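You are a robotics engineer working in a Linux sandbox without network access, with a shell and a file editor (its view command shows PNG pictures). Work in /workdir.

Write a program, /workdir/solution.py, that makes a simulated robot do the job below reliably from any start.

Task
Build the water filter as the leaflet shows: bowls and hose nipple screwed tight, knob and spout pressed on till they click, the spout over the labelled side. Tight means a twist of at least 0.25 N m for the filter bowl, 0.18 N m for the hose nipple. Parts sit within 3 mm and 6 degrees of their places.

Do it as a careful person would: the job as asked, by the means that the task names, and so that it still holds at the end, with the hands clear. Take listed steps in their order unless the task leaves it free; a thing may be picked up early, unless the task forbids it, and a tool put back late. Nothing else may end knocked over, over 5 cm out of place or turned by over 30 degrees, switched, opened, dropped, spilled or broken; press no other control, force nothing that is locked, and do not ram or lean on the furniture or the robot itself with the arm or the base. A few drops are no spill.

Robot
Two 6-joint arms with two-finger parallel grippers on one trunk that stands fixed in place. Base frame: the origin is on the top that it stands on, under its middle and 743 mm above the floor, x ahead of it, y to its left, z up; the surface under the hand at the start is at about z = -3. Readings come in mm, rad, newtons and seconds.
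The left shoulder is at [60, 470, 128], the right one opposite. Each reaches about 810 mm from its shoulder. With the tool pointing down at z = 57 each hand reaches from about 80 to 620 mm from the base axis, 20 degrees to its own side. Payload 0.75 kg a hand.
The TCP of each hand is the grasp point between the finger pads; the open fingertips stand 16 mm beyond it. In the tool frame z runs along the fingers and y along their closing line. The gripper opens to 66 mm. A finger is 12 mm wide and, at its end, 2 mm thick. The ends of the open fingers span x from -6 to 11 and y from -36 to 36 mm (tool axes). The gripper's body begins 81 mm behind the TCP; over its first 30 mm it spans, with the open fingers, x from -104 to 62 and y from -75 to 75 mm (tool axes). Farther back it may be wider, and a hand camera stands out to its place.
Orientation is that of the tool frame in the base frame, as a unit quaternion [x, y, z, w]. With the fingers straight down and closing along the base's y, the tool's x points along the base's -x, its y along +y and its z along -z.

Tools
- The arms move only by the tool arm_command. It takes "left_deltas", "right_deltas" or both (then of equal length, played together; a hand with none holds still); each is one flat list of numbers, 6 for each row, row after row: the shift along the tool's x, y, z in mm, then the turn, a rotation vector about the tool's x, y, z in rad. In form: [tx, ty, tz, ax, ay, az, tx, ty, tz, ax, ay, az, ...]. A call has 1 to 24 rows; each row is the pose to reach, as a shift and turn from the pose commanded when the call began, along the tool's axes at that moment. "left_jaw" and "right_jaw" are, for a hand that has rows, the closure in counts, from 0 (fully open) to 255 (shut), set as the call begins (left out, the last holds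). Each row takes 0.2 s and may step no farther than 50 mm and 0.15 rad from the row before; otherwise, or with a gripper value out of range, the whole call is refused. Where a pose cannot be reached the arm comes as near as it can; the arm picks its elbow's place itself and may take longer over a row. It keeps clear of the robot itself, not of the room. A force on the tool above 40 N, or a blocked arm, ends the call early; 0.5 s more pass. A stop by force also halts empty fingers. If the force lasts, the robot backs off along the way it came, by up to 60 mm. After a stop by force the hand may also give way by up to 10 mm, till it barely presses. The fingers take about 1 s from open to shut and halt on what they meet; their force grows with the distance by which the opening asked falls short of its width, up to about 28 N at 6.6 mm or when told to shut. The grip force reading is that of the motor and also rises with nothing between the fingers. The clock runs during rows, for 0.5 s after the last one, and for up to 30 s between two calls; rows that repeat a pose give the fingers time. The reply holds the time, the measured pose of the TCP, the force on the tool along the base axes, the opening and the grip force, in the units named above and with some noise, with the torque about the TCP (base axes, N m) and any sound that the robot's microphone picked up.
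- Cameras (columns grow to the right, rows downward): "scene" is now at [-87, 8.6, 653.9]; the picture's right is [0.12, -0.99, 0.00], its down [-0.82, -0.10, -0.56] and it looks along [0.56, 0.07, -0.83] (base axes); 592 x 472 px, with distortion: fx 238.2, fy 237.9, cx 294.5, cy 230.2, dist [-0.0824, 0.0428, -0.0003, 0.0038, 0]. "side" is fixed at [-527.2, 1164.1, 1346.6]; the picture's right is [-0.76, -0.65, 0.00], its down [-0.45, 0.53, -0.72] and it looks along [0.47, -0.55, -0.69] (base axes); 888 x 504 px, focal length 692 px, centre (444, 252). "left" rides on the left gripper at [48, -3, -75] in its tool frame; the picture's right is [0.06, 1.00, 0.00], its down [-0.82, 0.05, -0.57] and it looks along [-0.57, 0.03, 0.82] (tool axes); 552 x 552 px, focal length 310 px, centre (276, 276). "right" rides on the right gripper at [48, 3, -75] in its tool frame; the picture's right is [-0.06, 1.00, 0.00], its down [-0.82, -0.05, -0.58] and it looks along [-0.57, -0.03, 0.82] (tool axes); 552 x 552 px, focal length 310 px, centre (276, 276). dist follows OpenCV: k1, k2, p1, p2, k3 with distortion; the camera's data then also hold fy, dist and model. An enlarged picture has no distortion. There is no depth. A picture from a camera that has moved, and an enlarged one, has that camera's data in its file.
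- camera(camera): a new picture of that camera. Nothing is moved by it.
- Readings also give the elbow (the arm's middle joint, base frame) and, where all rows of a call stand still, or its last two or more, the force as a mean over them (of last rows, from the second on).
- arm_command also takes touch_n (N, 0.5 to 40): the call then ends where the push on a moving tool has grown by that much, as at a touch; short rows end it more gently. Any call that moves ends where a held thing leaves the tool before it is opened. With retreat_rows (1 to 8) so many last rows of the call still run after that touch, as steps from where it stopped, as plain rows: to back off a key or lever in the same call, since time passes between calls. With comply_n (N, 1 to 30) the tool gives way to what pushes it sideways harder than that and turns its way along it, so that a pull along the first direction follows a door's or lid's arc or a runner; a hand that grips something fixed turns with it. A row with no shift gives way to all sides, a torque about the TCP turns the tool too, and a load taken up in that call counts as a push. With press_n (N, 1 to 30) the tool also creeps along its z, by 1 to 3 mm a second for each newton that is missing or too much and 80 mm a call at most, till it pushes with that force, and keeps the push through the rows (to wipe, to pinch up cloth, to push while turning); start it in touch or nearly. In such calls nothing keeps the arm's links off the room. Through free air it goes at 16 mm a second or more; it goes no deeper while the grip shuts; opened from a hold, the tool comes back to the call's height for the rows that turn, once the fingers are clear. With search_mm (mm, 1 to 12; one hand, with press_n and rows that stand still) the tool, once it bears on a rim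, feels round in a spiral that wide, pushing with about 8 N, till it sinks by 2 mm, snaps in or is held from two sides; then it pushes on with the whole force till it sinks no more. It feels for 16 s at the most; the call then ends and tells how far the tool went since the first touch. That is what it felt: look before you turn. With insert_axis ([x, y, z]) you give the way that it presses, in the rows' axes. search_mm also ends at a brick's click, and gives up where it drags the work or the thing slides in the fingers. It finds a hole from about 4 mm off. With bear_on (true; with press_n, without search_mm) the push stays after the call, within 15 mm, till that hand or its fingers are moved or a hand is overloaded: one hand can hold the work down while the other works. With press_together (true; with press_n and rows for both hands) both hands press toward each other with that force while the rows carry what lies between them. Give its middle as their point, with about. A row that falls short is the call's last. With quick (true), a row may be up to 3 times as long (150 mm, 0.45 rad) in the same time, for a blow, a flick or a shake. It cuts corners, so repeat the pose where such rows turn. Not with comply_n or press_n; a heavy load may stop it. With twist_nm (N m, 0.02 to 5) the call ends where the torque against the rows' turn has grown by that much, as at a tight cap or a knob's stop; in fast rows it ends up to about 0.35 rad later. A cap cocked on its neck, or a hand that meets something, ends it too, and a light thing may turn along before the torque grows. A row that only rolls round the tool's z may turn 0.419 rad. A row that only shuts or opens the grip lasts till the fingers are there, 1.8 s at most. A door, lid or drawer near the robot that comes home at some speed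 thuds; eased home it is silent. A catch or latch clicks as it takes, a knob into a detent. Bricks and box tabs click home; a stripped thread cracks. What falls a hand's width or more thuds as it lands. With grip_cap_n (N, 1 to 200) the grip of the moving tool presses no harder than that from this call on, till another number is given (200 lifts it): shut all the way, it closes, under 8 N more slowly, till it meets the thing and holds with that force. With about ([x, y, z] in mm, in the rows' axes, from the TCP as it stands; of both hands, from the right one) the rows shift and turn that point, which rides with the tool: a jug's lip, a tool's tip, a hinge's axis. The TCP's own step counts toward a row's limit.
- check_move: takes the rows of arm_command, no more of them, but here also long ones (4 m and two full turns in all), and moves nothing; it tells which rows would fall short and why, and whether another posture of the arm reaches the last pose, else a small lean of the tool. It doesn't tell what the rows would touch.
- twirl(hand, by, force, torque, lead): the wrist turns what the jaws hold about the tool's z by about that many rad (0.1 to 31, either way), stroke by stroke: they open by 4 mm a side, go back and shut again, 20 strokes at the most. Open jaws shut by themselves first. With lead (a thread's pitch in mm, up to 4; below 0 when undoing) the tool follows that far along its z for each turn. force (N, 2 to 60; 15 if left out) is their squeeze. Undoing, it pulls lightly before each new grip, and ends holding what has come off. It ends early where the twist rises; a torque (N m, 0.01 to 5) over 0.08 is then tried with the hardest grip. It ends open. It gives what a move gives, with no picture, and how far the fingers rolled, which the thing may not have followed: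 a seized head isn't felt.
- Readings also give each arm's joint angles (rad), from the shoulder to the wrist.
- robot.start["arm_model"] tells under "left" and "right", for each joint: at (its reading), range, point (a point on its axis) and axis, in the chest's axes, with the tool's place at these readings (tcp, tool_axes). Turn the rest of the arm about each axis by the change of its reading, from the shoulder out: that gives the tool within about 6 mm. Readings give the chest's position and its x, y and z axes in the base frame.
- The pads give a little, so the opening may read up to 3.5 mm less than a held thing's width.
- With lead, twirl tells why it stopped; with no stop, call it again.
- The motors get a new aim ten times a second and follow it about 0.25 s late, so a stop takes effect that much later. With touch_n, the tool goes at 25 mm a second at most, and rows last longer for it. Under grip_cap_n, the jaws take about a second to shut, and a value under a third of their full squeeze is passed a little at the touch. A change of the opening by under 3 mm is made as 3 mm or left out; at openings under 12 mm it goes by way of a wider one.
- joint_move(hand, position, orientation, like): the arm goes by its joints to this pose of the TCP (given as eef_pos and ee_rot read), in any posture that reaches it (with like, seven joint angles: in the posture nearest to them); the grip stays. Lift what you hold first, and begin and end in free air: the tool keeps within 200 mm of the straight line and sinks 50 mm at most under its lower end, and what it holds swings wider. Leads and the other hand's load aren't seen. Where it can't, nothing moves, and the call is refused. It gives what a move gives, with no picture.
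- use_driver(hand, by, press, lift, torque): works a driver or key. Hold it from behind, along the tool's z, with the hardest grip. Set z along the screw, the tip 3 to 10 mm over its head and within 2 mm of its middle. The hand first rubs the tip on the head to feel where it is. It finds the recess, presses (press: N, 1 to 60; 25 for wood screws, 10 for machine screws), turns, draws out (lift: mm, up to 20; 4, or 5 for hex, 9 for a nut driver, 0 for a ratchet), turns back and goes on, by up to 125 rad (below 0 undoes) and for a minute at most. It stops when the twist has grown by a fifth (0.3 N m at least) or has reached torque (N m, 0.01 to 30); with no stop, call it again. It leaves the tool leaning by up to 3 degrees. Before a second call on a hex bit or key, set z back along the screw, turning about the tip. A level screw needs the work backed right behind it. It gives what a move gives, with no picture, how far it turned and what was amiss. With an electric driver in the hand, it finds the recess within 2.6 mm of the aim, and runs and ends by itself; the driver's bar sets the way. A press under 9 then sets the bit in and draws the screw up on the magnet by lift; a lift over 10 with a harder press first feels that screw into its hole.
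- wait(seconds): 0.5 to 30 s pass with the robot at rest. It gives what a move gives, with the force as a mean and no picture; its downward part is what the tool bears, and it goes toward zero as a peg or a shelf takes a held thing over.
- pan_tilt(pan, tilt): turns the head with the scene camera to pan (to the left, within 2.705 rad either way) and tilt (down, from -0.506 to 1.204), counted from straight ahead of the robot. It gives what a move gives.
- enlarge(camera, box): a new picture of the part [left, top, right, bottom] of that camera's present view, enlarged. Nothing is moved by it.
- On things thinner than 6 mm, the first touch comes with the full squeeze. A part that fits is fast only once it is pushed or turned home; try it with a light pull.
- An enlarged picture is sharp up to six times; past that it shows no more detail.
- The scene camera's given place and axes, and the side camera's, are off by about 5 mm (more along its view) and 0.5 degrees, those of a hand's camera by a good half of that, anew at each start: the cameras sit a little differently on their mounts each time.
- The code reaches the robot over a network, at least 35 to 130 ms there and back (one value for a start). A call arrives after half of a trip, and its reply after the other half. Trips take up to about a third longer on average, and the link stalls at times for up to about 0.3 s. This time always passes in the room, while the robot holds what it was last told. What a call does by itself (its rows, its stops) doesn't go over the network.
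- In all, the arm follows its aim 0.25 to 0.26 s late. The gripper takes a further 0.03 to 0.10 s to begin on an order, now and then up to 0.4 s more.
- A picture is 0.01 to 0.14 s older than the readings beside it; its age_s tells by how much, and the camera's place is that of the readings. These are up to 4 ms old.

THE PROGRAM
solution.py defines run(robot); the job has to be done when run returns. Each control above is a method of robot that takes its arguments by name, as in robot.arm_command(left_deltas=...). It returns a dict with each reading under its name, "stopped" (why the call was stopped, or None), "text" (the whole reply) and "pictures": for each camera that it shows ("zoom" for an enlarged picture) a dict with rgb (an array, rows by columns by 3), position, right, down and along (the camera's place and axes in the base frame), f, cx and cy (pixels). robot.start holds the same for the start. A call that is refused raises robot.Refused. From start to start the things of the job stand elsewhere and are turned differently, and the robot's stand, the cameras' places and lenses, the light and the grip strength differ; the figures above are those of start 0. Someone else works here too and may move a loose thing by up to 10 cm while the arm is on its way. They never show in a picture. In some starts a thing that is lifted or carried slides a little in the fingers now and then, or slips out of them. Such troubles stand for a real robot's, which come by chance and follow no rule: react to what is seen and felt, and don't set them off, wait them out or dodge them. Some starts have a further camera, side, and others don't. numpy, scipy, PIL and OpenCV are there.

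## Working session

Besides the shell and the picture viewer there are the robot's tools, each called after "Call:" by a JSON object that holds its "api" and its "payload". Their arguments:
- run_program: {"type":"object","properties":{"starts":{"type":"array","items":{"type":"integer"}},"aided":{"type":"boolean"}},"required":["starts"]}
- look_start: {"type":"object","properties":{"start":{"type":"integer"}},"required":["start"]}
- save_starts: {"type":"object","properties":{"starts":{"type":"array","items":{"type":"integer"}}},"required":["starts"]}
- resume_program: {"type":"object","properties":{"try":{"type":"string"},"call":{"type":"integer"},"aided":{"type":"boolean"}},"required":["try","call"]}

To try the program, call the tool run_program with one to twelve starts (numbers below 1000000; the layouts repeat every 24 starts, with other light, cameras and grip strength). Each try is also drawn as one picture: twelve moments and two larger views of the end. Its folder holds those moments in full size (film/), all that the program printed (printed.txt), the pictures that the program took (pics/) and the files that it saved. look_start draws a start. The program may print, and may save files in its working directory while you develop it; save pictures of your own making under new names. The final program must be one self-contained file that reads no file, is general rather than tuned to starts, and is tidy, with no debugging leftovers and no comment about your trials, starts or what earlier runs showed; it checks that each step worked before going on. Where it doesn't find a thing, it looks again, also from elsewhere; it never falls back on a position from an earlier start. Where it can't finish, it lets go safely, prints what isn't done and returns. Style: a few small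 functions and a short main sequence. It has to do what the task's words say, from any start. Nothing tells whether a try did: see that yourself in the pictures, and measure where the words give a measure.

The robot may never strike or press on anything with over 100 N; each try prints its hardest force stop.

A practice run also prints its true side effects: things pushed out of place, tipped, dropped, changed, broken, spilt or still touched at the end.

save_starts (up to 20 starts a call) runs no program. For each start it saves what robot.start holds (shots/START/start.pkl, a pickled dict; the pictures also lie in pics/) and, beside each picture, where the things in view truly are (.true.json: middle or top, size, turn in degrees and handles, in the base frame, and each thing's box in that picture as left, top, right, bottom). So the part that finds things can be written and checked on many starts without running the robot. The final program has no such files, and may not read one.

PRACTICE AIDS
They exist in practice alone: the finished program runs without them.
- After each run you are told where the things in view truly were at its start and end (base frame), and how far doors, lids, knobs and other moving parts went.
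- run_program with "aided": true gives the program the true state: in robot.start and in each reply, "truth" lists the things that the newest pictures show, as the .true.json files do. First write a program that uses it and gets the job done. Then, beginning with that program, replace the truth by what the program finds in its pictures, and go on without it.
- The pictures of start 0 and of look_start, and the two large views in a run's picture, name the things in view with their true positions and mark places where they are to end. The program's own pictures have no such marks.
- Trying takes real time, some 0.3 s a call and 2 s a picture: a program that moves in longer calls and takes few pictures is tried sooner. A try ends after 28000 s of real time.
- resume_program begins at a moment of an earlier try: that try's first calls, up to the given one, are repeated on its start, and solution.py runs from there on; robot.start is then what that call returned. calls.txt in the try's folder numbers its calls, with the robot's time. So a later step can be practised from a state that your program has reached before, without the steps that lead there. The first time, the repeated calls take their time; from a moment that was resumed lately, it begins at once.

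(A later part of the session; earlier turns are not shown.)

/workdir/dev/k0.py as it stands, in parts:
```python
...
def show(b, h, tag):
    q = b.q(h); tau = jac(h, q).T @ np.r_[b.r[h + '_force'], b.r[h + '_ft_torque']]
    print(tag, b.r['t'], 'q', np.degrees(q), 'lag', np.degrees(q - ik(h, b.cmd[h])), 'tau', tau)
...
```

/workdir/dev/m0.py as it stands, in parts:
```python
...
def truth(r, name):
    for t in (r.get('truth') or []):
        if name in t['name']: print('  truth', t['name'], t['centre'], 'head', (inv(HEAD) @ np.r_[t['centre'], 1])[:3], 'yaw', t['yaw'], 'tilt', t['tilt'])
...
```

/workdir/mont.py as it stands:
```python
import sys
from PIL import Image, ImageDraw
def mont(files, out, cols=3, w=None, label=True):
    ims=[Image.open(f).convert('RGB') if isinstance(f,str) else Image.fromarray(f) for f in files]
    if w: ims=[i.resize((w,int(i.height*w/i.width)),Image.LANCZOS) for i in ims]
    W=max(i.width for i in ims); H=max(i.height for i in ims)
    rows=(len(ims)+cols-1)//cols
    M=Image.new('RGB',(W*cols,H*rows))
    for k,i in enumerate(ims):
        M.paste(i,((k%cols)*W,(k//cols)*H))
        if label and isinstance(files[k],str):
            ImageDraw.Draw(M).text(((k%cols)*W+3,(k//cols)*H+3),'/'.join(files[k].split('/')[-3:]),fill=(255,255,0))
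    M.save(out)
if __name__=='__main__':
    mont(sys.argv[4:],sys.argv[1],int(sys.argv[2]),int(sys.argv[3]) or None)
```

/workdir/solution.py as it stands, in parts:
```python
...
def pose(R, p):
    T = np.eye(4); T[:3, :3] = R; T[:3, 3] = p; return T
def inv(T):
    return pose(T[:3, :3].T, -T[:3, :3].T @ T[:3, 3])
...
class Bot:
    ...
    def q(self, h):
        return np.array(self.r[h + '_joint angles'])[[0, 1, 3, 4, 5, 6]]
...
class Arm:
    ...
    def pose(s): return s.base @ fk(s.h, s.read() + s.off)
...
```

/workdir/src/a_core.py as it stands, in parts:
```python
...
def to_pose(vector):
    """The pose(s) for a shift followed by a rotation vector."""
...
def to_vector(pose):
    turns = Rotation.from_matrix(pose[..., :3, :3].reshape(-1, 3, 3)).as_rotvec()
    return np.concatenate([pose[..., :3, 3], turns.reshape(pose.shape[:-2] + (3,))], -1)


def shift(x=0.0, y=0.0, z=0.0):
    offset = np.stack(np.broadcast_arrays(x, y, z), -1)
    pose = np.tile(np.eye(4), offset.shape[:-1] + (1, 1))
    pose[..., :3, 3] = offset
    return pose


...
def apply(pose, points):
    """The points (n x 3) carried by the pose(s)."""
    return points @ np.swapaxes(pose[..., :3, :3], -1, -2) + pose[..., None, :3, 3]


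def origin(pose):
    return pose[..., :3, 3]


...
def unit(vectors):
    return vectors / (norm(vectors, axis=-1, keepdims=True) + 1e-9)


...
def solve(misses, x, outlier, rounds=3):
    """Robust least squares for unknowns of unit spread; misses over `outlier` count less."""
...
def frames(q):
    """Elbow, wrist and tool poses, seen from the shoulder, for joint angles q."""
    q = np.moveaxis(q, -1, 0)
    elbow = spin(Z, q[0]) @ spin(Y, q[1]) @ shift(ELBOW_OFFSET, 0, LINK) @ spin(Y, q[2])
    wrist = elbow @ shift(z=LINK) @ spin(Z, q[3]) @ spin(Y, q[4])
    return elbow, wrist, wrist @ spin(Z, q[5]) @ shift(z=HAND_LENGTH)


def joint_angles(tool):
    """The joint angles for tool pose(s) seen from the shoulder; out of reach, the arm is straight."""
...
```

```bash
cd /workdir; cat > src/b_see.py <<'E'

# ------------------------------------------------------------------ shapes
# A piece gives its outline as an eye sees it: points, and normals that point away from the piece.

def circle(count):
    angles = np.arange(count) * 2 * np.pi / count
    return np.c_[np.cos(angles), np.sin(angles), np.zeros(count)]


class Lathe:
    """A solid of revolution about z; its profile (radius, height) runs anticlockwise."""
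    GRID = 4

    def __init__(self, profile, centre=(0, 0, 0), tinted=True):
        self.profile, self.centre, self.tinted = np.array(profile, float), np.array(centre, float), tinted
        self.sides = np.roll(self.profile, -1, 0) - self.profile
        self.normals = unit(self.sides[:, ::-1] * [1, -1])
        self.low = np.array([0, self.profile[:, 1].min() - 1])
        corners = np.round((self.profile - self.low) * self.GRID).astype(np.int32)
        self.section = cv2.fillPoly(np.zeros(corners.max(0)[::-1] + 3, np.uint8), [corners], 1)

    def hides(self, points, eye):
        sight = points[:, None] - self.centre + unit(eye - points)[:, None] * np.arange(2, 170, 1.3)[:, None]
        cell = (np.stack([np.hypot(sight[..., 0], sight[..., 1]), sight[..., 2]], -1) - self.low) * self.GRID
        cell = np.clip(cell + 0.5, 0, np.array(self.section.shape[::-1]) - 1).astype(int)
        return self.section[cell[..., 1], cell[..., 0]].any(1)

    def outline(self, eye):
        local, up = eye - self.centre, np.array([0, 0, 1.0])
        found = []
        for (r, z), side, before, after in zip(self.profile, self.sides, np.roll(self.normals, 1, 0), self.normals):
            if r > 0 and before[0] * after[1] > before[1] * after[0] + 0.05:
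                spokes = circle(int(16 + 1.5 * r))
                points = spokes * r + up * z
                sight = local - points
                faces = [spokes * n[0] + up * n[1] for n in (before, after)]
                facing = [(face * sight).sum(1) > 0 for face in faces]
                shows = (facing[0] != facing[1]) | (facing[0] & (before @ after < 0.4))
                outward = unit(faces[0] + faces[1])
                normals = unit(np.cross(np.cross(up, spokes), sight))
                normals *= np.sign((normals * outward).sum(1))[:, None]
                found.append(np.c_[points, normals, outward][shows])
            if after[0] > 0.3 and norm(side) > 3:
                cosine = (after[0] * r - after[1] * (local[2] - z)) / (after[0] * norm(local[:2]) + 1e-9)
                steps = [r, z] + np.linspace(0, 1, int(norm(side) / 2.5) + 3)[1:-1, None] * side
                for sign in (-1, 1) if abs(cosine) < 1 else ():
                    angle = np.arctan2(local[1], local[0]) + sign * np.arccos(cosine)
                    plane = np.array([[np.cos(angle), np.sin(angle), 0], up])
                    found.append(np.c_[steps @ plane, np.tile(after @ plane, (len(steps), 2))])
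        found = np.vstack(found)
        points = found[:, :3] + self.centre
        shows = ~self.hides(points + 0.5 * found[:, 6:], eye)
        return points[shows], found[shows, 3:6]


class Block:
    """A flat polygon, or a convex solid of which the given edges may show."""
    tinted = False

    def __init__(self, corners, edges=((0, 1), (1, 2), (2, 3), (3, 0)), spacing=7.0):
        self.corners, self.edges, self.spacing = np.array(corners, float), edges, spacing

    def outline(self, eye):
        found = [np.zeros((0, 6))]
        for a, b in self.corners[np.array(self.edges)]:
            normal = unit(np.cross(b - a, eye - a))
            offsets = (self.corners - a) @ normal
            if offsets.min() > -1e-4 or offsets.max() < 1e-4:
                points = np.linspace(a, b, int(norm(b - a) / self.spacing) + 3)[1:-1]
                found.append(np.c_[points, np.tile(-np.sign(offsets.sum()) * normal, (len(points), 1))])
        return np.hsplit(np.vstack(found), 2)


class Tube:
    """A bent pipe."""
    tinted = False

    def __init__(self, line, radius):
        self.line, self.radius = np.array(line, float), radius

    def outline(self, eye):
        normals = unit(np.cross(np.gradient(self.line, axis=0), eye - self.line))
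        normals = np.r_[normals, -normals]
        return np.r_[self.line, self.line] + self.radius * normals, normals


@dataclass
class Shape:
    """Pieces, the colour of the tinted ones, and the scale they are all made to."""
    pieces: list
    colour: str = ''
    scale: float = 1.0

    def outline(self, eye):
        parts = [piece.outline(eye / self.scale) for piece in self.pieces]
        tinted = np.repeat([piece.tinted for piece in self.pieces], [len(part[0]) for part in parts])
        points, normals = (np.vstack(column) for column in zip(*parts))
        return points * self.scale, normals, tinted

    def hides(self, points, eye):
        solids = [piece for piece in self.pieces if isinstance(piece, Lathe)]
        return np.any([solid.hides(points / self.scale, eye / self.scale) for solid in solids], 0)


def rectangle(x0, x1, y0, y1, z):
    return [(x0, y0, z), (x1, y0, z), (x1, y1, z), (x0, y1, z)]


def finger_section(opening, back):
    """The corners of the left finger's cross-section, so far back from its tip, in tool axes."""
    return np.array(rectangle(-1.55 - 0.356 * back, 8.61 + 0.195 * back, opening / 2 + 0.12 + 0.098 * back,
                              opening / 2 + 0.94 + 0.461 * back, 17.06 - back))


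def fingers(opening, length):
    corners = np.r_[finger_section(opening, 0), finger_section(opening, length)]
    edges = [(k, (k + 1) % 4) for k in range(4)] + [(k, k + 4) for k in range(4)]
    return Shape([Block(corners * [1, side, 1], edges, 1.5) for side in (1, -1)])


# ------------------------------------------------------------------ pictures

COLOURS = {  # hue in degrees, saturation and value: each from, to
    'blue': ((185, 255), (0.35, 1), (0.12, 1)),
    'green': ((75, 175), (0.3, 1), (0.1, 1)),
    'red': ((335, 375), (0.55, 1), (0.15, 1)),
    'orange': ((355, 405), (0.5, 1), (0.25, 1)),
    'black': ((0, 360), (0, 1), (0, 0.22)),
    'grey': ((0, 360), (0, 0.3), (0.15, 0.8)),
    'white': ((0, 360), (0, 0.3), (0.35, 1)),
    '': ((0, 360), (0, 1), (0, 1)),
}


class View:
    """An undistorted picture with the pose of its camera."""

    def __init__(self, picture, pose):
        self.pose, self.focal = pose, picture['f']
        self.centre = np.array([picture['cx'], picture['cy']]) - 0.5
        self.rgb = cv2.GaussianBlur(picture['rgb'].astype(np.float32), (0, 0), 0.8)
        self.clear = np.zeros(self.rgb.shape[:2], np.uint8)
        self.clear[4:-4, 4:-4] = 1
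        self.blockers, self.layers = [], {}

    def project(self, points):
        local = (points - origin(self.pose)) @ self.pose[:3, :3]
        return local[..., :2] / np.maximum(local[..., 2:], 5) * self.focal + self.centre

    def density(self, point):
        """Pixels per mm at a point."""
        return self.focal / max((point - origin(self.pose)) @ self.pose[:3, 2], 30)

    def mask(self, corners):
        hull = cv2.convexHull(np.round(self.project(corners)).astype(np.int32))
        cv2.fillConvexPoly(self.clear, hull, 0)
        cv2.polylines(self.clear, [hull], True, 0, int(self.focal / 60) + 3)

    def read(self, layer, pixels):
        x, y = (np.clip(pixels[..., k] + 0.5, 0, layer.shape[1 - k] - 1).astype(int) for k in (0, 1))
        return layer[y, x]

    def tint(self, colour):
        if colour not in self.layers:
            hue, saturation, value = cv2.split(cv2.cvtColor(self.rgb / 255, cv2.COLOR_RGB2HSV))
            (h0, h1), (s0, s1), (v0, v1) = COLOURS[colour]
            self.layers[colour] = (((hue - h0) % 360 <= h1 - h0) & (s0 <= saturation) & (saturation <= s1)
                                   & (v0 <= value) & (value <= v1))
        return self.layers[colour]

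    def grain(self, blur):
        """The direction of the edges near each pixel, as a complex number of twice their angle."""
        blur = 1.5 ** round(np.log(max(blur, 1)) / np.log(1.5))
        if blur not in self.layers:
            slope = (cv2.Sobel(self.rgb, -1, 1, 0) + 1j * cv2.Sobel(self.rgb, -1, 0, 1)) / 8
            square = (slope ** 2).sum(2)
            sums = np.dstack([square.real, square.imag, (abs(slope) ** 2).sum(2)]).astype(np.float32)
            sums = cv2.GaussianBlur(sums, (0, 0), blur)
            self.layers[blur] = (sums[..., 0] + 1j * sums[..., 1]) / (sums[..., 2] + 6 + 14 / blur)
        return self.layers[blur]

    def outline(self, shape, pose):
        """The shape's unhidden outline: points and normals, the normals in the picture, what is tinted."""
        points, normals, tinted = shape.outline(origin(inv(pose) @ self.pose))
        shows = np.ones(len(points), bool)
        for blocker, place in self.blockers:
            seen_from = inv(place)
            shows &= ~blocker.hides(apply(seen_from @ pose, points + 0.5 * normals), origin(seen_from @ self.pose))
        points, normals, tinted = points[shows], normals[shows], tinted[shows]
        across = self.project(apply(pose, points + 0.1 * normals)) - self.project(apply(pose, points))
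        return points, normals, unit(across), tinted


def match(view, shape, poses, slack):
    """Scores, up to 1, for how well the shape fits the picture at many like poses, within `slack` mm."""
    middle = poses[len(poses) // 2]
    outline = view.outline(shape, middle)
    points, normals, across, tinted = (column[::len(column) // 90 + 1] for column in outline)
    if len(points) < 10:
        return np.zeros(len(poses))
    pixels = view.project(apply(poses, points))
    clear = view.read(view.clear, pixels)
    grain = view.read(view.grain(slack * view.density(origin(middle))), pixels)
    edges = (clear * (grain * (across @ [1, -1j]) ** 2).real).sum(1) / np.maximum(clear.sum(1), 0.6 * len(points))
    if not tinted.any():
        return edges
    inside = view.project(apply(poses, (points - 2 * normals)[tinted]))
    clear = view.read(view.clear, inside)
    colour = (clear * view.read(view.tint(shape.colour), inside)).sum(1) / np.maximum(clear.sum(1), 1)
    return edges * np.minimum(colour / 0.7, 1)


def hunt(view, shape, pose, spread, frame, slack):
    """A coarse fit: tries ever narrower clouds of poses, spread about `frame` by `spread`."""
    random = np.random.default_rng(0)
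    mean, cloud = np.zeros(6), np.diag(spread)
    for share in np.geomspace(slack, 0.7, 7):
        tries = mean + random.normal(size=(1201, 6)) @ cloud
        tries[600] = mean
        best = tries[np.argsort(match(view, shape, frame @ to_pose(tries) @ inv(frame) @ pose, share))[-40:]]
        mean, cloud = best.mean(0), 1.2 * np.linalg.cholesky(np.cov(best.T) + np.diag(0.02 * spread + 1e-7) ** 2).T
    return frame @ to_pose(mean) @ inv(frame) @ pose


@dataclass
class Edges:
    """Outline points, and where their edges were found in a picture."""
    view: View
    points: np.ndarray
    pixels: np.ndarray
    across: np.ndarray
    density: float
    expected: float

    def misses(self, pose):
        """How far, in mm, the points at this pose lie from their edges."""
        return ((self.view.project(apply(pose, self.points)) - self.pixels) * self.across).sum(1) / self.density


def find_edges(view, shape, pose, reach):
    points, _, across, _ = view.outline(shape, pose)
    density = view.density(apply(pose, points).mean(0) if len(points) else origin(pose))
    pixels = view.project(apply(pose, points))
    clear = view.read(view.clear, pixels) > 0
    expected = max(clear.sum(), 0.35 * len(points), 15)
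    points, across, pixels = points[clear], across[clear], pixels[clear]
    if not len(points):
        return Edges(view, points, pixels, across, density, expected)
    span = max(1.5, reach * density)
    steps = np.arange(-int(2 * span) - 3, int(2 * span) + 4) / 2
    line = (pixels[:, None] + across[:, None] * steps[:, None]).astype(np.float32)
    colours = cv2.remap(view.rgb, line, None, cv2.INTER_LINEAR, borderMode=cv2.BORDER_REPLICATE)
    jump = norm(colours[:, 4:] - colours[:, :-4], axis=2)
    left, peak, right, steps = jump[:, :-2], jump[:, 1:-1], jump[:, 2:], steps[3:-3]
    merit = (peak >= left) * (peak >= right) * peak / (peak + 15) * (1 - 0.4 * (steps / span) ** 2)
    best = np.arange(len(points)), merit.argmax(1)
    between = 0.25 * (left - right)[best] / np.minimum((left - 2 * peak + right)[best], -1e-6)
    pixels = pixels + across * (steps[best[1]] + np.clip(between, -0.5, 0.5))[:, None]
    along = (view.read(view.grain(1.5), pixels) * (across @ [1, -1j]) ** 2).real
    good = (merit[best] > 0.2) & (along > 0.2) & (view.read(view.clear, pixels) > 0)
    return Edges(view, points[good], pixels[good], across[good], density, expected)


def refine(views, shape, pose, spread, frame=None, reaches=(2.5, 1.6, 1.0, 0.6)):
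    """Fits a pose to the edges; it is known within `spread` about `frame`. Also gives the share of edges that fit."""
    frame = pose if frame is None else frame
    rest = inv(frame) @ pose

    def posed(x):
        return frame @ to_pose(x * spread) @ rest

    x = np.zeros(6)
    for reach in reaches:
        found = [find_edges(view, shape, posed(x), reach) for view in views]
        grains = [max(0.2, 0.25 * reach, 0.5 / edges.density) for edges in found]
        x = solve(lambda x: np.concatenate([edges.misses(posed(x)) / (1.5 * grain)
                                            for edges, grain in zip(found, grains)]), x, 0.7, 2)
    fits = sum((abs(edges.misses(posed(x))) < 2 * grain).sum() for edges, grain in zip(found, grains))
    return posed(x), fits / sum(edges.expected for edges in found)

E
cat > src/c_parts.py <<'E'

# ------------------------------------------------------------------ the filter, at scale 1
# Head axes: the origin is in the floor of the middle socket, y points to the inlet, the labels lie toward -x.

HEAD_HEIGHT = 39.3
SOCKETS = [(0, 101), (0, 0), (0, -101)]
INLET, OUTLET, STEM = (-0.3, 184.1), (-37.3, -188.2), (26.5, -188.3)
SOCKET_RING = [(34, 0), (39, 0), (39, 13.75), (36, 13.75), (34, 11.5)]
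SPIGOT = [(0, 0), (7.5, 0), (7.5, 13.6), (4.1, 19.8), (0, 19.8)]
SPOUT_LINE = ([(0, 0, z) for z in np.linspace(42, 138, 25)]
              + [(32 - 32 * np.cos(a), 0, 140.7 + 32 * np.sin(a)) for a in np.linspace(0, np.pi, 26)]
              + [(64, 0, z) for z in np.linspace(137, 127, 4)])

PIECES = {
    'socket': [Lathe(SOCKET_RING), Lathe(SPIGOT)],
    'head': [Lathe(profile, (*place, 0)) for place in SOCKETS for profile in (SOCKET_RING, SPIGOT)]
    + [Lathe([(7.3, 0), (11.1, 0), (11.1, 19.9), (8.8, 19.9), (7.3, 18.4)], (*INLET, 0), False),
       Block(rectangle(-68.84, 57.65, -228.4, 217.3, -2.27))]
    + [Block(rectangle(-64.08, -52.75, y - 31.14, y + 31.14, 0)) for _, y in SOCKETS[1:]],
    'sieve': [Lathe([(0, 14.8), (10.4, 14.8), (10.4, 17.9), (4.7, 17.9), (4.7, 28.3), (0, 28.3)])],
    'nipple': [Lathe([(0, 0), (15.8, 0), (15.8, 24.9), (14, 26.6), (5.2, 26.6), (5.2, 47.2), (0, 47.2)])],
    'seal': [Lathe([30.33, 0] + 2.15 * circle(12)[:, :2] + [0, 2.15])],
    'cartridge': [Lathe([(8.45, 0), (22.3, 0), (22.3, 106.2), (10, 106.2), (8.45, 104.6)])],
    'plug': [Lathe([(0, 0), (6.6, 0), (7.6, 2), (7.6, 10.7), (15.9, 10.7), (15.9, 13.6), (6.5, 13.6), (6.5, 26.6),
                    (0, 26.6)])],
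    'bowl': [Lathe([(27.8, 0), (32.7, 0), (32.7, 18.4), (27.8, 18.4)]),
             Lathe([(0, 128.8), (21, 128.8), (19.5, 148.7), (0, 148.7)])],
    'knob': [Lathe([(0, 0), (15.9, 0), (15.9, 21), (14.5, 22.7), (0, 22.7)])],
    'spout': [Lathe([(0, 16), (13, 16), (13, 36), (5.3, 39), (0, 39)], tinted=False), Tube(SPOUT_LINE, 5.3)],
}

E
cat > src/x_tiles.py <<'E'
import pickle
def run(robot):
    r = robot.start
    for name, side in (('left', 1), ('right', -1)):
        T = shift(*r[name + '_eef_pos']); T[:3, :3] = Rotation.from_quat(r[name + '_ee_rot']).as_matrix()
        S = shift(60, 470 * side, 128); q = joint_angles(inv(S) @ T); park = np.array([0, -.47, 1.71, 0, 1.9, 0]); mid = park.copy(); mid[[0, 5]] = q[[0, 5]]
        Q = np.r_[np.linspace(q, mid, 13)[1:], np.linspace(mid, park, 13)[1:]]
        robot.arm_command(**{name + '_deltas': to_vector(inv(T) @ S @ frames(Q)[2]).ravel().tolist()})
    robot.pan_tilt(pan=0.15, tilt=1.0)
    p = robot.camera(camera='scene')['pictures']['scene']; out = []
    C = shift(*p['position']); C[:3, :3] = np.c_[p['right'], p['down'], p['along']]
    for x, y in itertools.product((190, 420), (480, 180, -120, -420)):
        l = apply(inv(C), np.array([[x, y, 40.]]))[0]; u = l[:2] / l[2] * p['f'] + [p['cx'], p['cy']]; h = np.array([1, .8]) * p['f'] / l[2] * 235
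        u = np.clip(u, h, [592, 472] - h)
        z = robot.enlarge(camera='scene', box=[int(v) for v in np.r_[u - h, u + h]]); out.append((z['pictures']['zoom'], z.get('truth')))
    for name in ('left', 'right'):
        z = robot.enlarge(camera=name, box=[0, 0, 552, 552]); out.append((z['pictures']['zoom'], z.get('truth')))
    pickle.dump(out, open('tiles.pkl', 'wb'))
E
cat src/a_core.py src/x_tiles.py > solution.py
```

```text
(no output)
```

Call:
{"api": "run_program", "payload": {"starts": [24,25,26,27,28,29,30,31,32,33,34,35], "aided": true}}

```text
start 24: the program ran to its end; ended at 13 s after 14 calls; force stops 0; side effects: none; picture: runs/014_start24/film.png
truly, at the start (base frame, mm): rubber seal middle [242.0, 575.0, 16.0], turned -91.0 degrees; sediment cartridge middle [477.0, 290.0, 50.0], turned -60.0 degrees; end plug middle [95.0, -93.0, 11.0], turned -56.0 degrees; rubber seal middle [241.0, 495.0, 16.0], turned -91.0 degrees; carbon cartridge middle [475.0, 401.0, 50.0], turned -105.0 degrees; end plug middle [423.0, -52.0, 11.0], turned -90.0 degrees; rubber seal middle [239.0, 414.0, 16.0], turned -91.0 degrees; clay cartridge middle [412.0, 197.0, 50.0], turned -95.0 degrees; end plug middle [290.0, -177.0, 11.0], turned -107.0 degrees; inlet sieve middle [418.0, 310.0, 12.0], turned -73.0 degrees; filter bowl middle [416.0, 57.0, 72.0], turned -60.0 degrees; filter bowl middle [510.0, -7.0, 72.0], turned -99.0 degrees; filter bowl middle [425.0, -155.0, 72.0], turned -55.0 degrees; hose nipple middle [345.0, 463.0, 21.0], turned -108.0 degrees; filter tap knob middle [119.0, -180.0, 9.0], turned -65.0 degrees; filter spout middle [307.0, -303.0, 107.0], turned -87.0 degrees
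truly, at the end (base frame, mm): rubber seal middle [242.0, 575.0, 16.0], turned -91.0 degrees; sediment cartridge middle [477.0, 290.0, 50.0], turned -60.0 degrees; end plug middle [95.0, -93.0, 11.0], turned -56.0 degrees; rubber seal middle [241.0, 495.0, 16.0], turned -91.0 degrees; carbon cartridge middle [475.0, 401.0, 50.0], turned -105.0 degrees; end plug middle [423.0, -52.0, 11.0], turned -90.0 degrees; rubber seal middle [239.0, 414.0, 16.0], turned -91.0 degrees; clay cartridge middle [412.0, 197.0, 50.0], turned -95.0 degrees; end plug middle [290.0, -177.0, 11.0], turned -107.0 degrees; inlet sieve middle [418.0, 310.0, 12.0], turned -73.0 degrees; filter bowl middle [416.0, 57.0, 72.0], turned -60.0 degrees; filter bowl middle [510.0, -7.0, 72.0], turned -99.0 degrees; filter bowl middle [425.0, -155.0, 72.0], turned -55.0 degrees; hose nipple middle [345.0, 463.0, 21.0], turned -108.0 degrees; filter tap knob middle [119.0, -180.0, 9.0], turned -65.0 degrees; filter spout middle [307.0, -303.0, 107.0], turned -87.0 degrees

start 25: the program ran to its end; ended at 14 s after 14 calls; force stops 0; side effects: none; picture: runs/014_start25/film.png
truly, at the start (base frame, mm): rubber seal middle [204.0, 449.0, 16.0], turned -101.0 degrees; sediment cartridge middle [445.0, 196.0, 50.0], turned -84.0 degrees; end plug middle [158.0, -170.0, 12.0], turned -129.0 degrees; rubber seal middle [190.0, 378.0, 16.0], turned -101.0 degrees; carbon cartridge middle [434.0, 345.0, 50.0], turned -87.0 degrees; end plug middle [171.0, -258.0, 12.0], turned -122.0 degrees; rubber seal middle [176.0, 307.0, 16.0], turned -101.0 degrees; clay cartridge middle [437.0, 90.0, 50.0], turned -63.0 degrees; end plug middle [332.0, -246.0, 12.0], turned -93.0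 degrees; inlet sieve middle [339.0, 311.0, 13.0], turned -97.0 degrees; filter bowl middle [411.0, -118.0, 70.0], turned -98.0 degrees; filter bowl middle [531.0, -155.0, 70.0], turned -95.0 degrees; filter bowl middle [416.0, -238.0, 70.0], turned -122.0 degrees; hose nipple middle [461.0, 280.0, 21.0], turned -61.0 degrees; filter tap knob middle [298.0, -308.0, 10.0], turned -69.0 degrees; filter spout middle [378.0, -430.0, 104.0], turned -102.0 degrees
truly, at the end (base frame, mm): rubber seal middle [204.0, 449.0, 16.0], turned -101.0 degrees; sediment cartridge middle [445.0, 196.0, 50.0], turned -84.0 degrees; end plug middle [158.0, -170.0, 12.0], turned -129.0 degrees; rubber seal middle [190.0, 378.0, 16.0], turned -101.0 degrees; carbon cartridge middle [434.0, 345.0, 50.0], turned -87.0 degrees; end plug middle [171.0, -258.0, 12.0], turned -122.0 degrees; rubber seal middle [176.0, 307.0, 16.0], turned -101.0 degrees; clay cartridge middle [437.0, 90.0, 50.0], turned -63.0 degrees; end plug middle [332.0, -246.0, 12.0], turned -93.0 degrees; inlet sieve middle [339.0, 311.0, 13.0], turned -97.0 degrees; filter bowl middle [411.0, -118.0, 70.0], turned -98.0 degrees; filter bowl middle [531.0, -155.0, 70.0], turned -95.0 degrees; filter bowl middle [416.0, -238.0, 70.0], turned -122.0 degrees; hose nipple middle [461.0, 280.0, 21.0], turned -61.0 degrees; filter tap knob middle [298.0, -308.0, 10.0], turned -69.0 degrees; filter spout middle [378.0, -430.0, 104.0], turned -102.0 degrees

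start 26: the program ran to its end; ended at 13 s after 14 calls; force stops 0; side effects: none; picture: runs/014_start26/film.png
truly, at the start (base frame, mm): rubber seal middle [151.0, 343.0, 9.0], turned -62.0 degrees; sediment cartridge middle [403.0, 149.0, 41.0], turned -92.0 degrees; end plug middle [119.0, -352.0, 4.0], turned -120.0 degrees; rubber seal middle [185.0, 279.0, 9.0], turned -62.0 degrees; carbon cartridge middle [396.0, 238.0, 41.0], turned -92.0 degrees; end plug middle [204.0, -365.0, 4.0], turned -105.0 degrees; rubber seal middle [219.0, 215.0, 9.0], turned -62.0 degrees; clay cartridge middle [393.0, -13.0, 41.0], turned -86.0 degrees; end plug middle [395.0, -277.0, 4.0], turned -83.0 degrees; inlet sieve middle [364.0, 96.0, 5.0], turned -93.0 degrees; filter bowl middle [471.0, -164.0, 61.0], turned -76.0 degrees; filter bowl middle [481.0, -270.0, 61.0], turned -101.0 degrees; filter bowl middle [448.0, -369.0, 61.0], turned -83.0 degrees; hose nipple middle [332.0, 251.0, 14.0], turned -80.0 degrees; filter tap knob middle [270.0, -449.0, 3.0], turned -120.0 degrees; filter spout middle [257.0, -550.0, 93.0], turned -65.0 degrees
truly, at the end (base frame, mm): rubber seal middle [151.0, 343.0, 9.0], turned -62.0 degrees; sediment cartridge middle [403.0, 149.0, 41.0], turned -92.0 degrees; end plug middle [119.0, -352.0, 4.0], turned -120.0 degrees; rubber seal middle [185.0, 279.0, 9.0], turned -62.0 degrees; carbon cartridge middle [396.0, 238.0, 41.0], turned -92.0 degrees; end plug middle [204.0, -365.0, 4.0], turned -105.0 degrees; rubber seal middle [219.0, 215.0, 9.0], turned -62.0 degrees; clay cartridge middle [393.0, -13.0, 41.0], turned -86.0 degrees; end plug middle [395.0, -277.0, 4.0], turned -83.0 degrees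; inlet sieve middle [364.0, 96.0, 5.0], turned -93.0 degrees; filter bowl middle [471.0, -164.0, 61.0], turned -76.0 degrees; filter bowl middle [481.0, -270.0, 61.0], turned -101.0 degrees; filter bowl middle [448.0, -369.0, 61.0], turned -83.0 degrees; hose nipple middle [332.0, 251.0, 14.0], turned -80.0 degrees; filter tap knob middle [270.0, -449.0, 3.0], turned -120.0 degrees; filter spout middle [257.0, -550.0, 93.0], turned -65.0 degrees

start 27: the program ran to its end; ended at 13 s after 14 calls; force stops 0; side effects: none; picture: runs/014_start27/film.png
truly, at the start (base frame, mm): rubber seal middle [196.0, 560.0, 18.0], turned -76.0 degrees; sediment cartridge middle [423.0, 387.0, 51.0], turned -93.0 degrees; end plug middle [103.0, -75.0, 12.0], turned -71.0 degrees; rubber seal middle [213.0, 492.0, 18.0], turned -76.0 degrees; carbon cartridge middle [415.0, 459.0, 51.0], turned -85.0 degrees; end plug middle [203.0, -160.0, 12.0], turned -102.0 degrees; rubber seal middle [230.0, 423.0, 18.0], turned -76.0 degrees; clay cartridge middle [398.0, 150.0, 51.0], turned -119.0 degrees; end plug middle [291.0, -197.0, 12.0], turned -97.0 degrees; inlet sieve middle [295.0, 365.0, 13.0], turned -88.0 degrees; filter bowl middle [400.0, -20.0, 72.0], turned -87.0 degrees; filter bowl middle [432.0, -125.0, 72.0], turned -97.0 degrees; filter bowl middle [447.0, -216.0, 72.0], turned -103.0 degrees; hose nipple middle [322.0, 449.0, 22.0], turned -62.0 degrees; filter tap knob middle [208.0, -226.0, 10.0], turned -65.0 degrees; filter spout middle [381.0, -302.0, 106.0], turned -127.0 degrees
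truly, at the end (base frame, mm): rubber seal middle [196.0, 560.0, 18.0], turned -76.0 degrees; sediment cartridge middle [423.0, 387.0, 51.0], turned -93.0 degrees; end plug middle [103.0, -75.0, 12.0], turned -71.0 degrees; rubber seal middle [213.0, 492.0, 18.0], turned -76.0 degrees; carbon cartridge middle [415.0, 459.0, 51.0], turned -85.0 degrees; end plug middle [203.0, -160.0, 12.0], turned -102.0 degrees; rubber seal middle [230.0, 423.0, 18.0], turned -76.0 degrees; clay cartridge middle [398.0, 150.0, 51.0], turned -119.0 degrees; end plug middle [291.0, -197.0, 12.0], turned -97.0 degrees; inlet sieve middle [295.0, 365.0, 13.0], turned -88.0 degrees; filter bowl middle [400.0, -20.0, 72.0], turned -87.0 degrees; filter bowl middle [432.0, -125.0, 72.0], turned -97.0 degrees; filter bowl middle [447.0, -216.0, 72.0], turned -103.0 degrees; hose nipple middle [322.0, 449.0, 22.0], turned -62.0 degrees; filter tap knob middle [208.0, -226.0, 10.0], turned -65.0 degrees; filter spout middle [381.0, -302.0, 106.0], turned -127.0 degrees

start 28: the program ran to its end; ended at 12 s after 14 calls; force stops 0; side effects: none; picture: runs/014_start28/film.png
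truly, at the start (base frame, mm): rubber seal middle [266.0, 589.0, 16.0], turned -93.0 degrees; sediment cartridge middle [481.0, 284.0, 52.0], turned -56.0 degrees; end plug middle [81.0, -110.0, 12.0], turned -65.0 degrees; rubber seal middle [262.0, 510.0, 16.0], turned -93.0 degrees; carbon cartridge middle [480.0, 373.0, 52.0], turned -67.0 degrees; end plug middle [172.0, -151.0, 12.0], turned -121.0 degrees; rubber seal middle [258.0, 432.0, 16.0], turned -93.0 degrees; clay cartridge middle [398.0, 233.0, 52.0], turned -97.0 degrees; end plug middle [401.0, -176.0, 12.0], turned -85.0 degrees; inlet sieve middle [416.0, 338.0, 13.0], turned -73.0 degrees; filter bowl middle [469.0, 46.0, 73.0], turned -117.0 degrees; filter bowl middle [445.0, -96.0, 73.0], turned -68.0 degrees; filter bowl middle [495.0, -191.0, 73.0], turned -87.0 degrees; hose nipple middle [405.0, 434.0, 22.0], turned -92.0 degrees; filter tap knob middle [245.0, -200.0, 10.0], turned -102.0 degrees; filter spout middle [322.0, -333.0, 109.0], turned -121.0 degrees
truly, at the end (base frame, mm): rubber seal middle [266.0, 589.0, 16.0], turned -93.0 degrees; sediment cartridge middle [481.0, 284.0, 52.0], turned -56.0 degrees; end plug middle [81.0, -110.0, 12.0], turned -65.0 degrees; rubber seal middle [262.0, 510.0, 16.0], turned -93.0 degrees; carbon cartridge middle [480.0, 373.0, 52.0], turned -67.0 degrees; end plug middle [172.0, -151.0, 12.0], turned -121.0 degrees; rubber seal middle [258.0, 432.0, 16.0], turned -93.0 degrees; clay cartridge middle [398.0, 233.0, 52.0], turned -97.0 degrees; end plug middle [401.0, -176.0, 12.0], turned -85.0 degrees; inlet sieve middle [416.0, 338.0, 13.0], turned -73.0 degrees; filter bowl middle [469.0, 46.0, 73.0], turned -117.0 degrees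; filter bowl middle [445.0, -96.0, 73.0], turned -68.0 degrees; filter bowl middle [495.0, -191.0, 73.0], turned -87.0 degrees; hose nipple middle [405.0, 434.0, 22.0], turned -92.0 degrees; filter tap knob middle [245.0, -200.0, 10.0], turned -102.0 degrees; filter spout middle [322.0, -333.0, 109.0], turned -121.0 degrees

start 29: the program ran to its end; ended at 13 s after 14 calls; force stops 0; side effects: none; picture: runs/014_start29/film.png
truly, at the start (base frame, mm): rubber seal middle [208.0, 581.0, 15.0], turned -93.0 degrees; sediment cartridge middle [404.0, 409.0, 45.0], turned -94.0 degrees; end plug middle [149.0, 26.0, 9.0], turned -112.0 degrees; rubber seal middle [205.0, 506.0, 15.0], turned -93.0 degrees; carbon cartridge middle [421.0, 491.0, 45.0], turned -101.0 degrees; end plug middle [236.0, -157.0, 9.0], turned -98.0 degrees; rubber seal middle [201.0, 431.0, 15.0], turned -93.0 degrees; clay cartridge middle [408.0, 276.0, 45.0], turned -70.0 degrees; end plug middle [281.0, -88.0, 9.0], turned -94.0 degrees; inlet sieve middle [394.0, 356.0, 10.0], turned -79.0 degrees; filter bowl middle [384.0, 133.0, 64.0], turned -93.0 degrees; filter bowl middle [425.0, -22.0, 64.0], turned -116.0 degrees; filter bowl middle [516.0, -32.0, 64.0], turned -86.0 degrees; hose nipple middle [354.0, 501.0, 18.0], turned -66.0 degrees; filter tap knob middle [296.0, -163.0, 7.0], turned -53.0 degrees; filter spout middle [289.0, -279.0, 96.0], turned -62.0 degrees
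truly, at the end (base frame, mm): rubber seal middle [208.0, 581.0, 15.0], turned -93.0 degrees; sediment cartridge middle [404.0, 409.0, 45.0], turned -94.0 degrees; end plug middle [149.0, 26.0, 9.0], turned -112.0 degrees; rubber seal middle [205.0, 506.0, 15.0], turned -93.0 degrees; carbon cartridge middle [421.0, 491.0, 45.0], turned -101.0 degrees; end plug middle [236.0, -157.0, 9.0], turned -98.0 degrees; rubber seal middle [201.0, 431.0, 15.0], turned -93.0 degrees; clay cartridge middle [408.0, 276.0, 45.0], turned -70.0 degrees; end plug middle [281.0, -88.0, 9.0], turned -94.0 degrees; inlet sieve middle [394.0, 356.0, 10.0], turned -79.0 degrees; filter bowl middle [384.0, 133.0, 64.0], turned -93.0 degrees; filter bowl middle [425.0, -22.0, 64.0], turned -116.0 degrees; filter bowl middle [516.0, -32.0, 64.0], turned -86.0 degrees; hose nipple middle [354.0, 501.0, 18.0], turned -66.0 degrees; filter tap knob middle [296.0, -163.0, 7.0], turned -53.0 degrees; filter spout middle [289.0, -279.0, 96.0], turned -62.0 degrees

start 30: the program ran to its end; ended at 13 s after 14 calls; force stops 0; side effects: none; picture: runs/014_start30/film.png
truly, at the start (base frame, mm): rubber seal middle [269.0, 526.0, 12.0], turned -121.0 degrees; sediment cartridge middle [414.0, 328.0, 43.0], turned -99.0 degrees; end plug middle [160.0, -139.0, 6.0], turned -92.0 degrees; rubber seal middle [233.0, 465.0, 12.0], turned -121.0 degrees; carbon cartridge middle [473.0, 444.0, 43.0], turned -92.0 degrees; end plug middle [166.0, -77.0, 6.0], turned -64.0 degrees; rubber seal middle [196.0, 405.0, 12.0], turned -121.0 degrees; clay cartridge middle [418.0, 265.0, 43.0], turned -92.0 degrees; end plug middle [378.0, -71.0, 6.0], turned -126.0 degrees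; inlet sieve middle [382.0, 413.0, 7.0], turned -65.0 degrees; filter bowl middle [447.0, 48.0, 63.0], turned -88.0 degrees; filter bowl middle [476.0, -43.0, 63.0], turned -90.0 degrees; filter bowl middle [480.0, -135.0, 63.0], turned -111.0 degrees; hose nipple middle [355.0, 474.0, 16.0], turned -105.0 degrees; filter tap knob middle [222.0, -201.0, 5.0], turned -100.0 degrees; filter spout middle [208.0, -292.0, 96.0], turned -100.0 degrees
truly, at the end (base frame, mm): rubber seal middle [269.0, 526.0, 12.0], turned -121.0 degrees; sediment cartridge middle [414.0, 328.0, 43.0], turned -99.0 degrees; end plug middle [160.0, -139.0, 6.0], turned -92.0 degrees; rubber seal middle [233.0, 465.0, 12.0], turned -121.0 degrees; carbon cartridge middle [473.0, 444.0, 43.0], turned -92.0 degrees; end plug middle [166.0, -77.0, 6.0], turned -64.0 degrees; rubber seal middle [196.0, 405.0, 12.0], turned -121.0 degrees; clay cartridge middle [418.0, 265.0, 43.0], turned -92.0 degrees; end plug middle [378.0, -71.0, 6.0], turned -126.0 degrees; inlet sieve middle [382.0, 413.0, 7.0], turned -65.0 degrees; filter bowl middle [447.0, 48.0, 63.0], turned -88.0 degrees; filter bowl middle [476.0, -43.0, 63.0], turned -90.0 degrees; filter bowl middle [480.0, -135.0, 63.0], turned -111.0 degrees; hose nipple middle [355.0, 474.0, 16.0], turned -105.0 degrees; filter tap knob middle [222.0, -201.0, 5.0], turned -100.0 degrees; filter spout middle [208.0, -292.0, 96.0], turned -100.0 degrees

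start 31: the program ran to its end; ended at 13 s after 14 calls; force stops 0; side effects: none; picture: runs/014_start31/film.png
truly, at the start (base frame, mm): rubber seal middle [269.0, 560.0, 9.0], turned -95.0 degrees; sediment cartridge middle [412.0, 349.0, 42.0], turned -121.0 degrees; end plug middle [161.0, -63.0, 4.0], turned -59.0 degrees; rubber seal middle [262.0, 486.0, 9.0], turned -95.0 degrees; carbon cartridge middle [488.0, 339.0, 42.0], turned -99.0 degrees; end plug middle [397.0, -83.0, 4.0], turned -108.0 degrees; rubber seal middle [255.0, 411.0, 9.0], turned -95.0 degrees; clay cartridge middle [423.0, 253.0, 42.0], turned -108.0 degrees; end plug middle [344.0, -166.0, 4.0], turned -92.0 degrees; inlet sieve middle [345.0, 357.0, 5.0], turned -90.0 degrees; filter bowl middle [477.0, 96.0, 62.0], turned -128.0 degrees; filter bowl middle [477.0, -33.0, 62.0], turned -104.0 degrees; filter bowl middle [457.0, -176.0, 62.0], turned -110.0 degrees; hose nipple middle [372.0, 434.0, 14.0], turned -121.0 degrees; filter tap knob middle [366.0, -219.0, 3.0], turned -84.0 degrees; filter spout middle [324.0, -317.0, 95.0], turned -60.0 degrees
truly, at the end (base frame, mm): rubber seal middle [269.0, 560.0, 9.0], turned -95.0 degrees; sediment cartridge middle [412.0, 349.0, 42.0], turned -121.0 degrees; end plug middle [161.0, -63.0, 4.0], turned -59.0 degrees; rubber seal middle [262.0, 486.0, 9.0], turned -95.0 degrees; carbon cartridge middle [488.0, 339.0, 42.0], turned -99.0 degrees; end plug middle [397.0, -83.0, 4.0], turned -108.0 degrees; rubber seal middle [255.0, 411.0, 9.0], turned -95.0 degrees; clay cartridge middle [423.0, 253.0, 42.0], turned -108.0 degrees; end plug middle [344.0, -166.0, 4.0], turned -92.0 degrees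; inlet sieve middle [345.0, 357.0, 5.0], turned -90.0 degrees; filter bowl middle [477.0, 96.0, 62.0], turned -128.0 degrees; filter bowl middle [477.0, -33.0, 62.0], turned -104.0 degrees; filter bowl middle [457.0, -176.0, 62.0], turned -110.0 degrees; hose nipple middle [372.0, 434.0, 14.0], turned -121.0 degrees; filter tap knob middle [366.0, -219.0, 3.0], turned -84.0 degrees; filter spout middle [324.0, -317.0, 95.0], turned -60.0 degrees

start 32: the program ran to its end; ended at 13 s after 14 calls; force stops 0; side effects: none; picture: runs/014_start32/film.png
truly, at the start (base frame, mm): rubber seal middle [223.0, 563.0, 16.0], turned -85.0 degrees; sediment cartridge middle [378.0, 427.0, 44.0], turned -66.0 degrees; end plug middle [106.0, -34.0, 8.0], turned -66.0 degrees; rubber seal middle [230.0, 487.0, 16.0], turned -85.0 degrees; carbon cartridge middle [372.0, 500.0, 44.0], turned -89.0 degrees; end plug middle [388.0, -105.0, 8.0], turned -109.0 degrees; rubber seal middle [237.0, 411.0, 16.0], turned -85.0 degrees; clay cartridge middle [377.0, 285.0, 44.0], turned -82.0 degrees; end plug middle [295.0, -89.0, 8.0], turned -108.0 degrees; inlet sieve middle [325.0, 451.0, 9.0], turned -99.0 degrees; filter bowl middle [381.0, 123.0, 63.0], turned -101.0 degrees; filter bowl middle [458.0, 6.0, 63.0], turned -118.0 degrees; filter bowl middle [472.0, -117.0, 63.0], turned -53.0 degrees; hose nipple middle [317.0, 498.0, 18.0], turned -91.0 degrees; filter tap knob middle [364.0, -214.0, 7.0], turned -70.0 degrees; filter spout middle [218.0, -289.0, 95.0], turned -58.0 degrees
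truly, at the end (base frame, mm): rubber seal middle [223.0, 563.0, 16.0], turned -85.0 degrees; sediment cartridge middle [378.0, 427.0, 44.0], turned -66.0 degrees; end plug middle [106.0, -34.0, 8.0], turned -66.0 degrees; rubber seal middle [230.0, 487.0, 16.0], turned -85.0 degrees; carbon cartridge middle [372.0, 500.0, 44.0], turned -89.0 degrees; end plug middle [388.0, -105.0, 8.0], turned -109.0 degrees; rubber seal middle [237.0, 411.0, 16.0], turned -85.0 degrees; clay cartridge middle [377.0, 285.0, 44.0], turned -82.0 degrees; end plug middle [295.0, -89.0, 8.0], turned -108.0 degrees; inlet sieve middle [325.0, 451.0, 9.0], turned -99.0 degrees; filter bowl middle [381.0, 123.0, 63.0], turned -101.0 degrees; filter bowl middle [458.0, 6.0, 63.0], turned -118.0 degrees; filter bowl middle [472.0, -117.0, 63.0], turned -53.0 degrees; hose nipple middle [317.0, 498.0, 18.0], turned -91.0 degrees; filter tap knob middle [364.0, -214.0, 7.0], turned -70.0 degrees; filter spout middle [218.0, -289.0, 95.0], turned -58.0 degrees

start 33: the program ran to its end; ended at 13 s after 14 calls; force stops 0; side effects: none; picture: runs/014_start33/film.png
truly, at the start (base frame, mm): rubber seal middle [192.0, 372.0, 12.0], turned -111.0 degrees; sediment cartridge middle [417.0, 161.0, 43.0], turned -84.0 degrees; end plug middle [140.0, -262.0, 6.0], turned -118.0 degrees; rubber seal middle [167.0, 308.0, 12.0], turned -111.0 degrees; carbon cartridge middle [360.0, 293.0, 43.0], turned -80.0 degrees; end plug middle [199.0, -242.0, 6.0], turned -90.0 degrees; rubber seal middle [143.0, 243.0, 12.0], turned -111.0 degrees; clay cartridge middle [416.0, 67.0, 43.0], turned -79.0 degrees; end plug middle [382.0, -284.0, 6.0], turned -108.0 degrees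; inlet sieve middle [337.0, 183.0, 7.0], turned -98.0 degrees; filter bowl middle [404.0, -142.0, 62.0], turned -100.0 degrees; filter bowl middle [460.0, -254.0, 62.0], turned -84.0 degrees; filter bowl middle [484.0, -333.0, 62.0], turned -93.0 degrees; hose nipple middle [289.0, 333.0, 16.0], turned -78.0 degrees; filter tap knob middle [131.0, -368.0, 5.0], turned -83.0 degrees; filter spout middle [448.0, -445.0, 94.0], turned -101.0 degrees
truly, at the end (base frame, mm): rubber seal middle [192.0, 372.0, 12.0], turned -111.0 degrees; sediment cartridge middle [417.0, 161.0, 43.0], turned -84.0 degrees; end plug middle [140.0, -262.0, 6.0], turned -118.0 degrees; rubber seal middle [167.0, 308.0, 12.0], turned -111.0 degrees; carbon cartridge middle [360.0, 293.0, 43.0], turned -80.0 degrees; end plug middle [199.0, -242.0, 6.0], turned -90.0 degrees; rubber seal middle [143.0, 243.0, 12.0], turned -111.0 degrees; clay cartridge middle [416.0, 67.0, 43.0], turned -79.0 degrees; end plug middle [382.0, -284.0, 6.0], turned -108.0 degrees; inlet sieve middle [337.0, 183.0, 7.0], turned -98.0 degrees; filter bowl middle [404.0, -142.0, 62.0], turned -100.0 degrees; filter bowl middle [460.0, -254.0, 62.0], turned -84.0 degrees; filter bowl middle [484.0, -333.0, 62.0], turned -93.0 degrees; hose nipple middle [289.0, 333.0, 16.0], turned -78.0 degrees; filter tap knob middle [131.0, -368.0, 5.0], turned -83.0 degrees; filter spout middle [448.0, -445.0, 94.0], turned -101.0 degrees

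start 34: the program ran to its end; ended at 12 s after 14 calls; force stops 0; side effects: none; picture: runs/014_start34/film.png
truly, at the start (base frame, mm): rubber seal middle [273.0, 530.0, 11.0], turned -101.0 degrees; sediment cartridge middle [433.0, 330.0, 46.0], turned -106.0 degrees; end plug middle [143.0, -60.0, 7.0], turned -104.0 degrees; rubber seal middle [258.0, 454.0, 11.0], turned -101.0 degrees; carbon cartridge middle [488.0, 393.0, 46.0], turned -104.0 degrees; end plug middle [275.0, -188.0, 7.0], turned -116.0 degrees; rubber seal middle [244.0, 379.0, 11.0], turned -101.0 degrees; clay cartridge middle [437.0, 245.0, 46.0], turned -120.0 degrees; end plug middle [378.0, -194.0, 7.0], turned -78.0 degrees; inlet sieve middle [356.0, 365.0, 8.0], turned -125.0 degrees; filter bowl middle [433.0, 74.0, 68.0], turned -95.0 degrees; filter bowl middle [422.0, -112.0, 68.0], turned -102.0 degrees; filter bowl middle [461.0, -222.0, 68.0], turned -96.0 degrees; hose nipple middle [355.0, 467.0, 17.0], turned -79.0 degrees; filter tap knob middle [139.0, -149.0, 5.0], turned -113.0 degrees; filter spout middle [397.0, -374.0, 103.0], turned -78.0 degrees
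truly, at the end (base frame, mm): rubber seal middle [273.0, 530.0, 11.0], turned -101.0 degrees; sediment cartridge middle [433.0, 330.0, 46.0], turned -106.0 degrees; end plug middle [143.0, -60.0, 7.0], turned -104.0 degrees; rubber seal middle [258.0, 454.0, 11.0], turned -101.0 degrees; carbon cartridge middle [488.0, 393.0, 46.0], turned -104.0 degrees; end plug middle [275.0, -188.0, 7.0], turned -116.0 degrees; rubber seal middle [244.0, 379.0, 11.0], turned -101.0 degrees; clay cartridge middle [437.0, 245.0, 46.0], turned -120.0 degrees; end plug middle [378.0, -194.0, 7.0], turned -78.0 degrees; inlet sieve middle [356.0, 365.0, 8.0], turned -125.0 degrees; filter bowl middle [433.0, 74.0, 68.0], turned -95.0 degrees; filter bowl middle [422.0, -112.0, 68.0], turned -102.0 degrees; filter bowl middle [461.0, -222.0, 68.0], turned -96.0 degrees; hose nipple middle [355.0, 467.0, 17.0], turned -79.0 degrees; filter tap knob middle [139.0, -149.0, 5.0], turned -113.0 degrees; filter spout middle [397.0, -374.0, 103.0], turned -78.0 degrees

start 35: the program ran to its end; ended at 12 s after 14 calls; force stops 0; side effects: none; picture: runs/014_start35/film.png
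truly, at the start (base frame, mm): rubber seal middle [198.0, 626.0, 11.0], turned -90.0 degrees; sediment cartridge middle [381.0, 399.0, 42.0], turned -85.0 degrees; end plug middle [117.0, -36.0, 6.0], turned -82.0 degrees; rubber seal middle [197.0, 547.0, 11.0], turned -90.0 degrees; carbon cartridge middle [357.0, 505.0, 42.0], turned -104.0 degrees; end plug middle [305.0, -81.0, 6.0], turned -67.0 degrees; rubber seal middle [197.0, 468.0, 11.0], turned -90.0 degrees; clay cartridge middle [402.0, 334.0, 42.0], turned -78.0 degrees; end plug middle [221.0, -116.0, 6.0], turned -104.0 degrees; inlet sieve middle [344.0, 444.0, 7.0], turned -87.0 degrees; filter bowl middle [400.0, 125.0, 62.0], turned -70.0 degrees; filter bowl middle [524.0, 44.0, 62.0], turned -61.0 degrees; filter bowl middle [520.0, -123.0, 62.0], turned -68.0 degrees; hose nipple middle [284.0, 488.0, 15.0], turned -101.0 degrees; filter tap knob middle [297.0, -188.0, 4.0], turned -93.0 degrees; filter spout middle [192.0, -279.0, 94.0], turned -57.0 degrees
truly, at the end (base frame, mm): rubber seal middle [198.0, 626.0, 11.0], turned -90.0 degrees; sediment cartridge middle [381.0, 399.0, 42.0], turned -85.0 degrees; end plug middle [117.0, -36.0, 6.0], turned -82.0 degrees; rubber seal middle [197.0, 547.0, 11.0], turned -90.0 degrees; carbon cartridge middle [357.0, 505.0, 42.0], turned -104.0 degrees; end plug middle [305.0, -81.0, 6.0], turned -67.0 degrees; rubber seal middle [197.0, 468.0, 11.0], turned -90.0 degrees; clay cartridge middle [402.0, 334.0, 42.0], turned -78.0 degrees; end plug middle [221.0, -116.0, 6.0], turned -104.0 degrees; inlet sieve middle [344.0, 444.0, 7.0], turned -87.0 degrees; filter bowl middle [400.0, 125.0, 62.0], turned -70.0 degrees; filter bowl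 middle [524.0, 44.0, 62.0], turned -61.0 degrees; filter bowl middle [520.0, -123.0, 62.0], turned -68.0 degrees; hose nipple middle [284.0, 488.0, 15.0], turned -101.0 degrees; filter tap knob middle [297.0, -188.0, 4.0], turned -93.0 degrees; filter spout middle [192.0, -279.0, 94.0], turned -57.0 degrees
```

```bash
cd /workdir; ls src runs/014_start24
python3 mont.py tmp/m.png 5 380 $(ls runs/014_start28/pics/*zoom.png)
```

```text
runs/014_start24:
calls.txt
film
film.png
pics
printed.txt
solution.py
tiles.pkl

src:
a_core.py
b_see.py
c_parts.py
x_tiles.py
```

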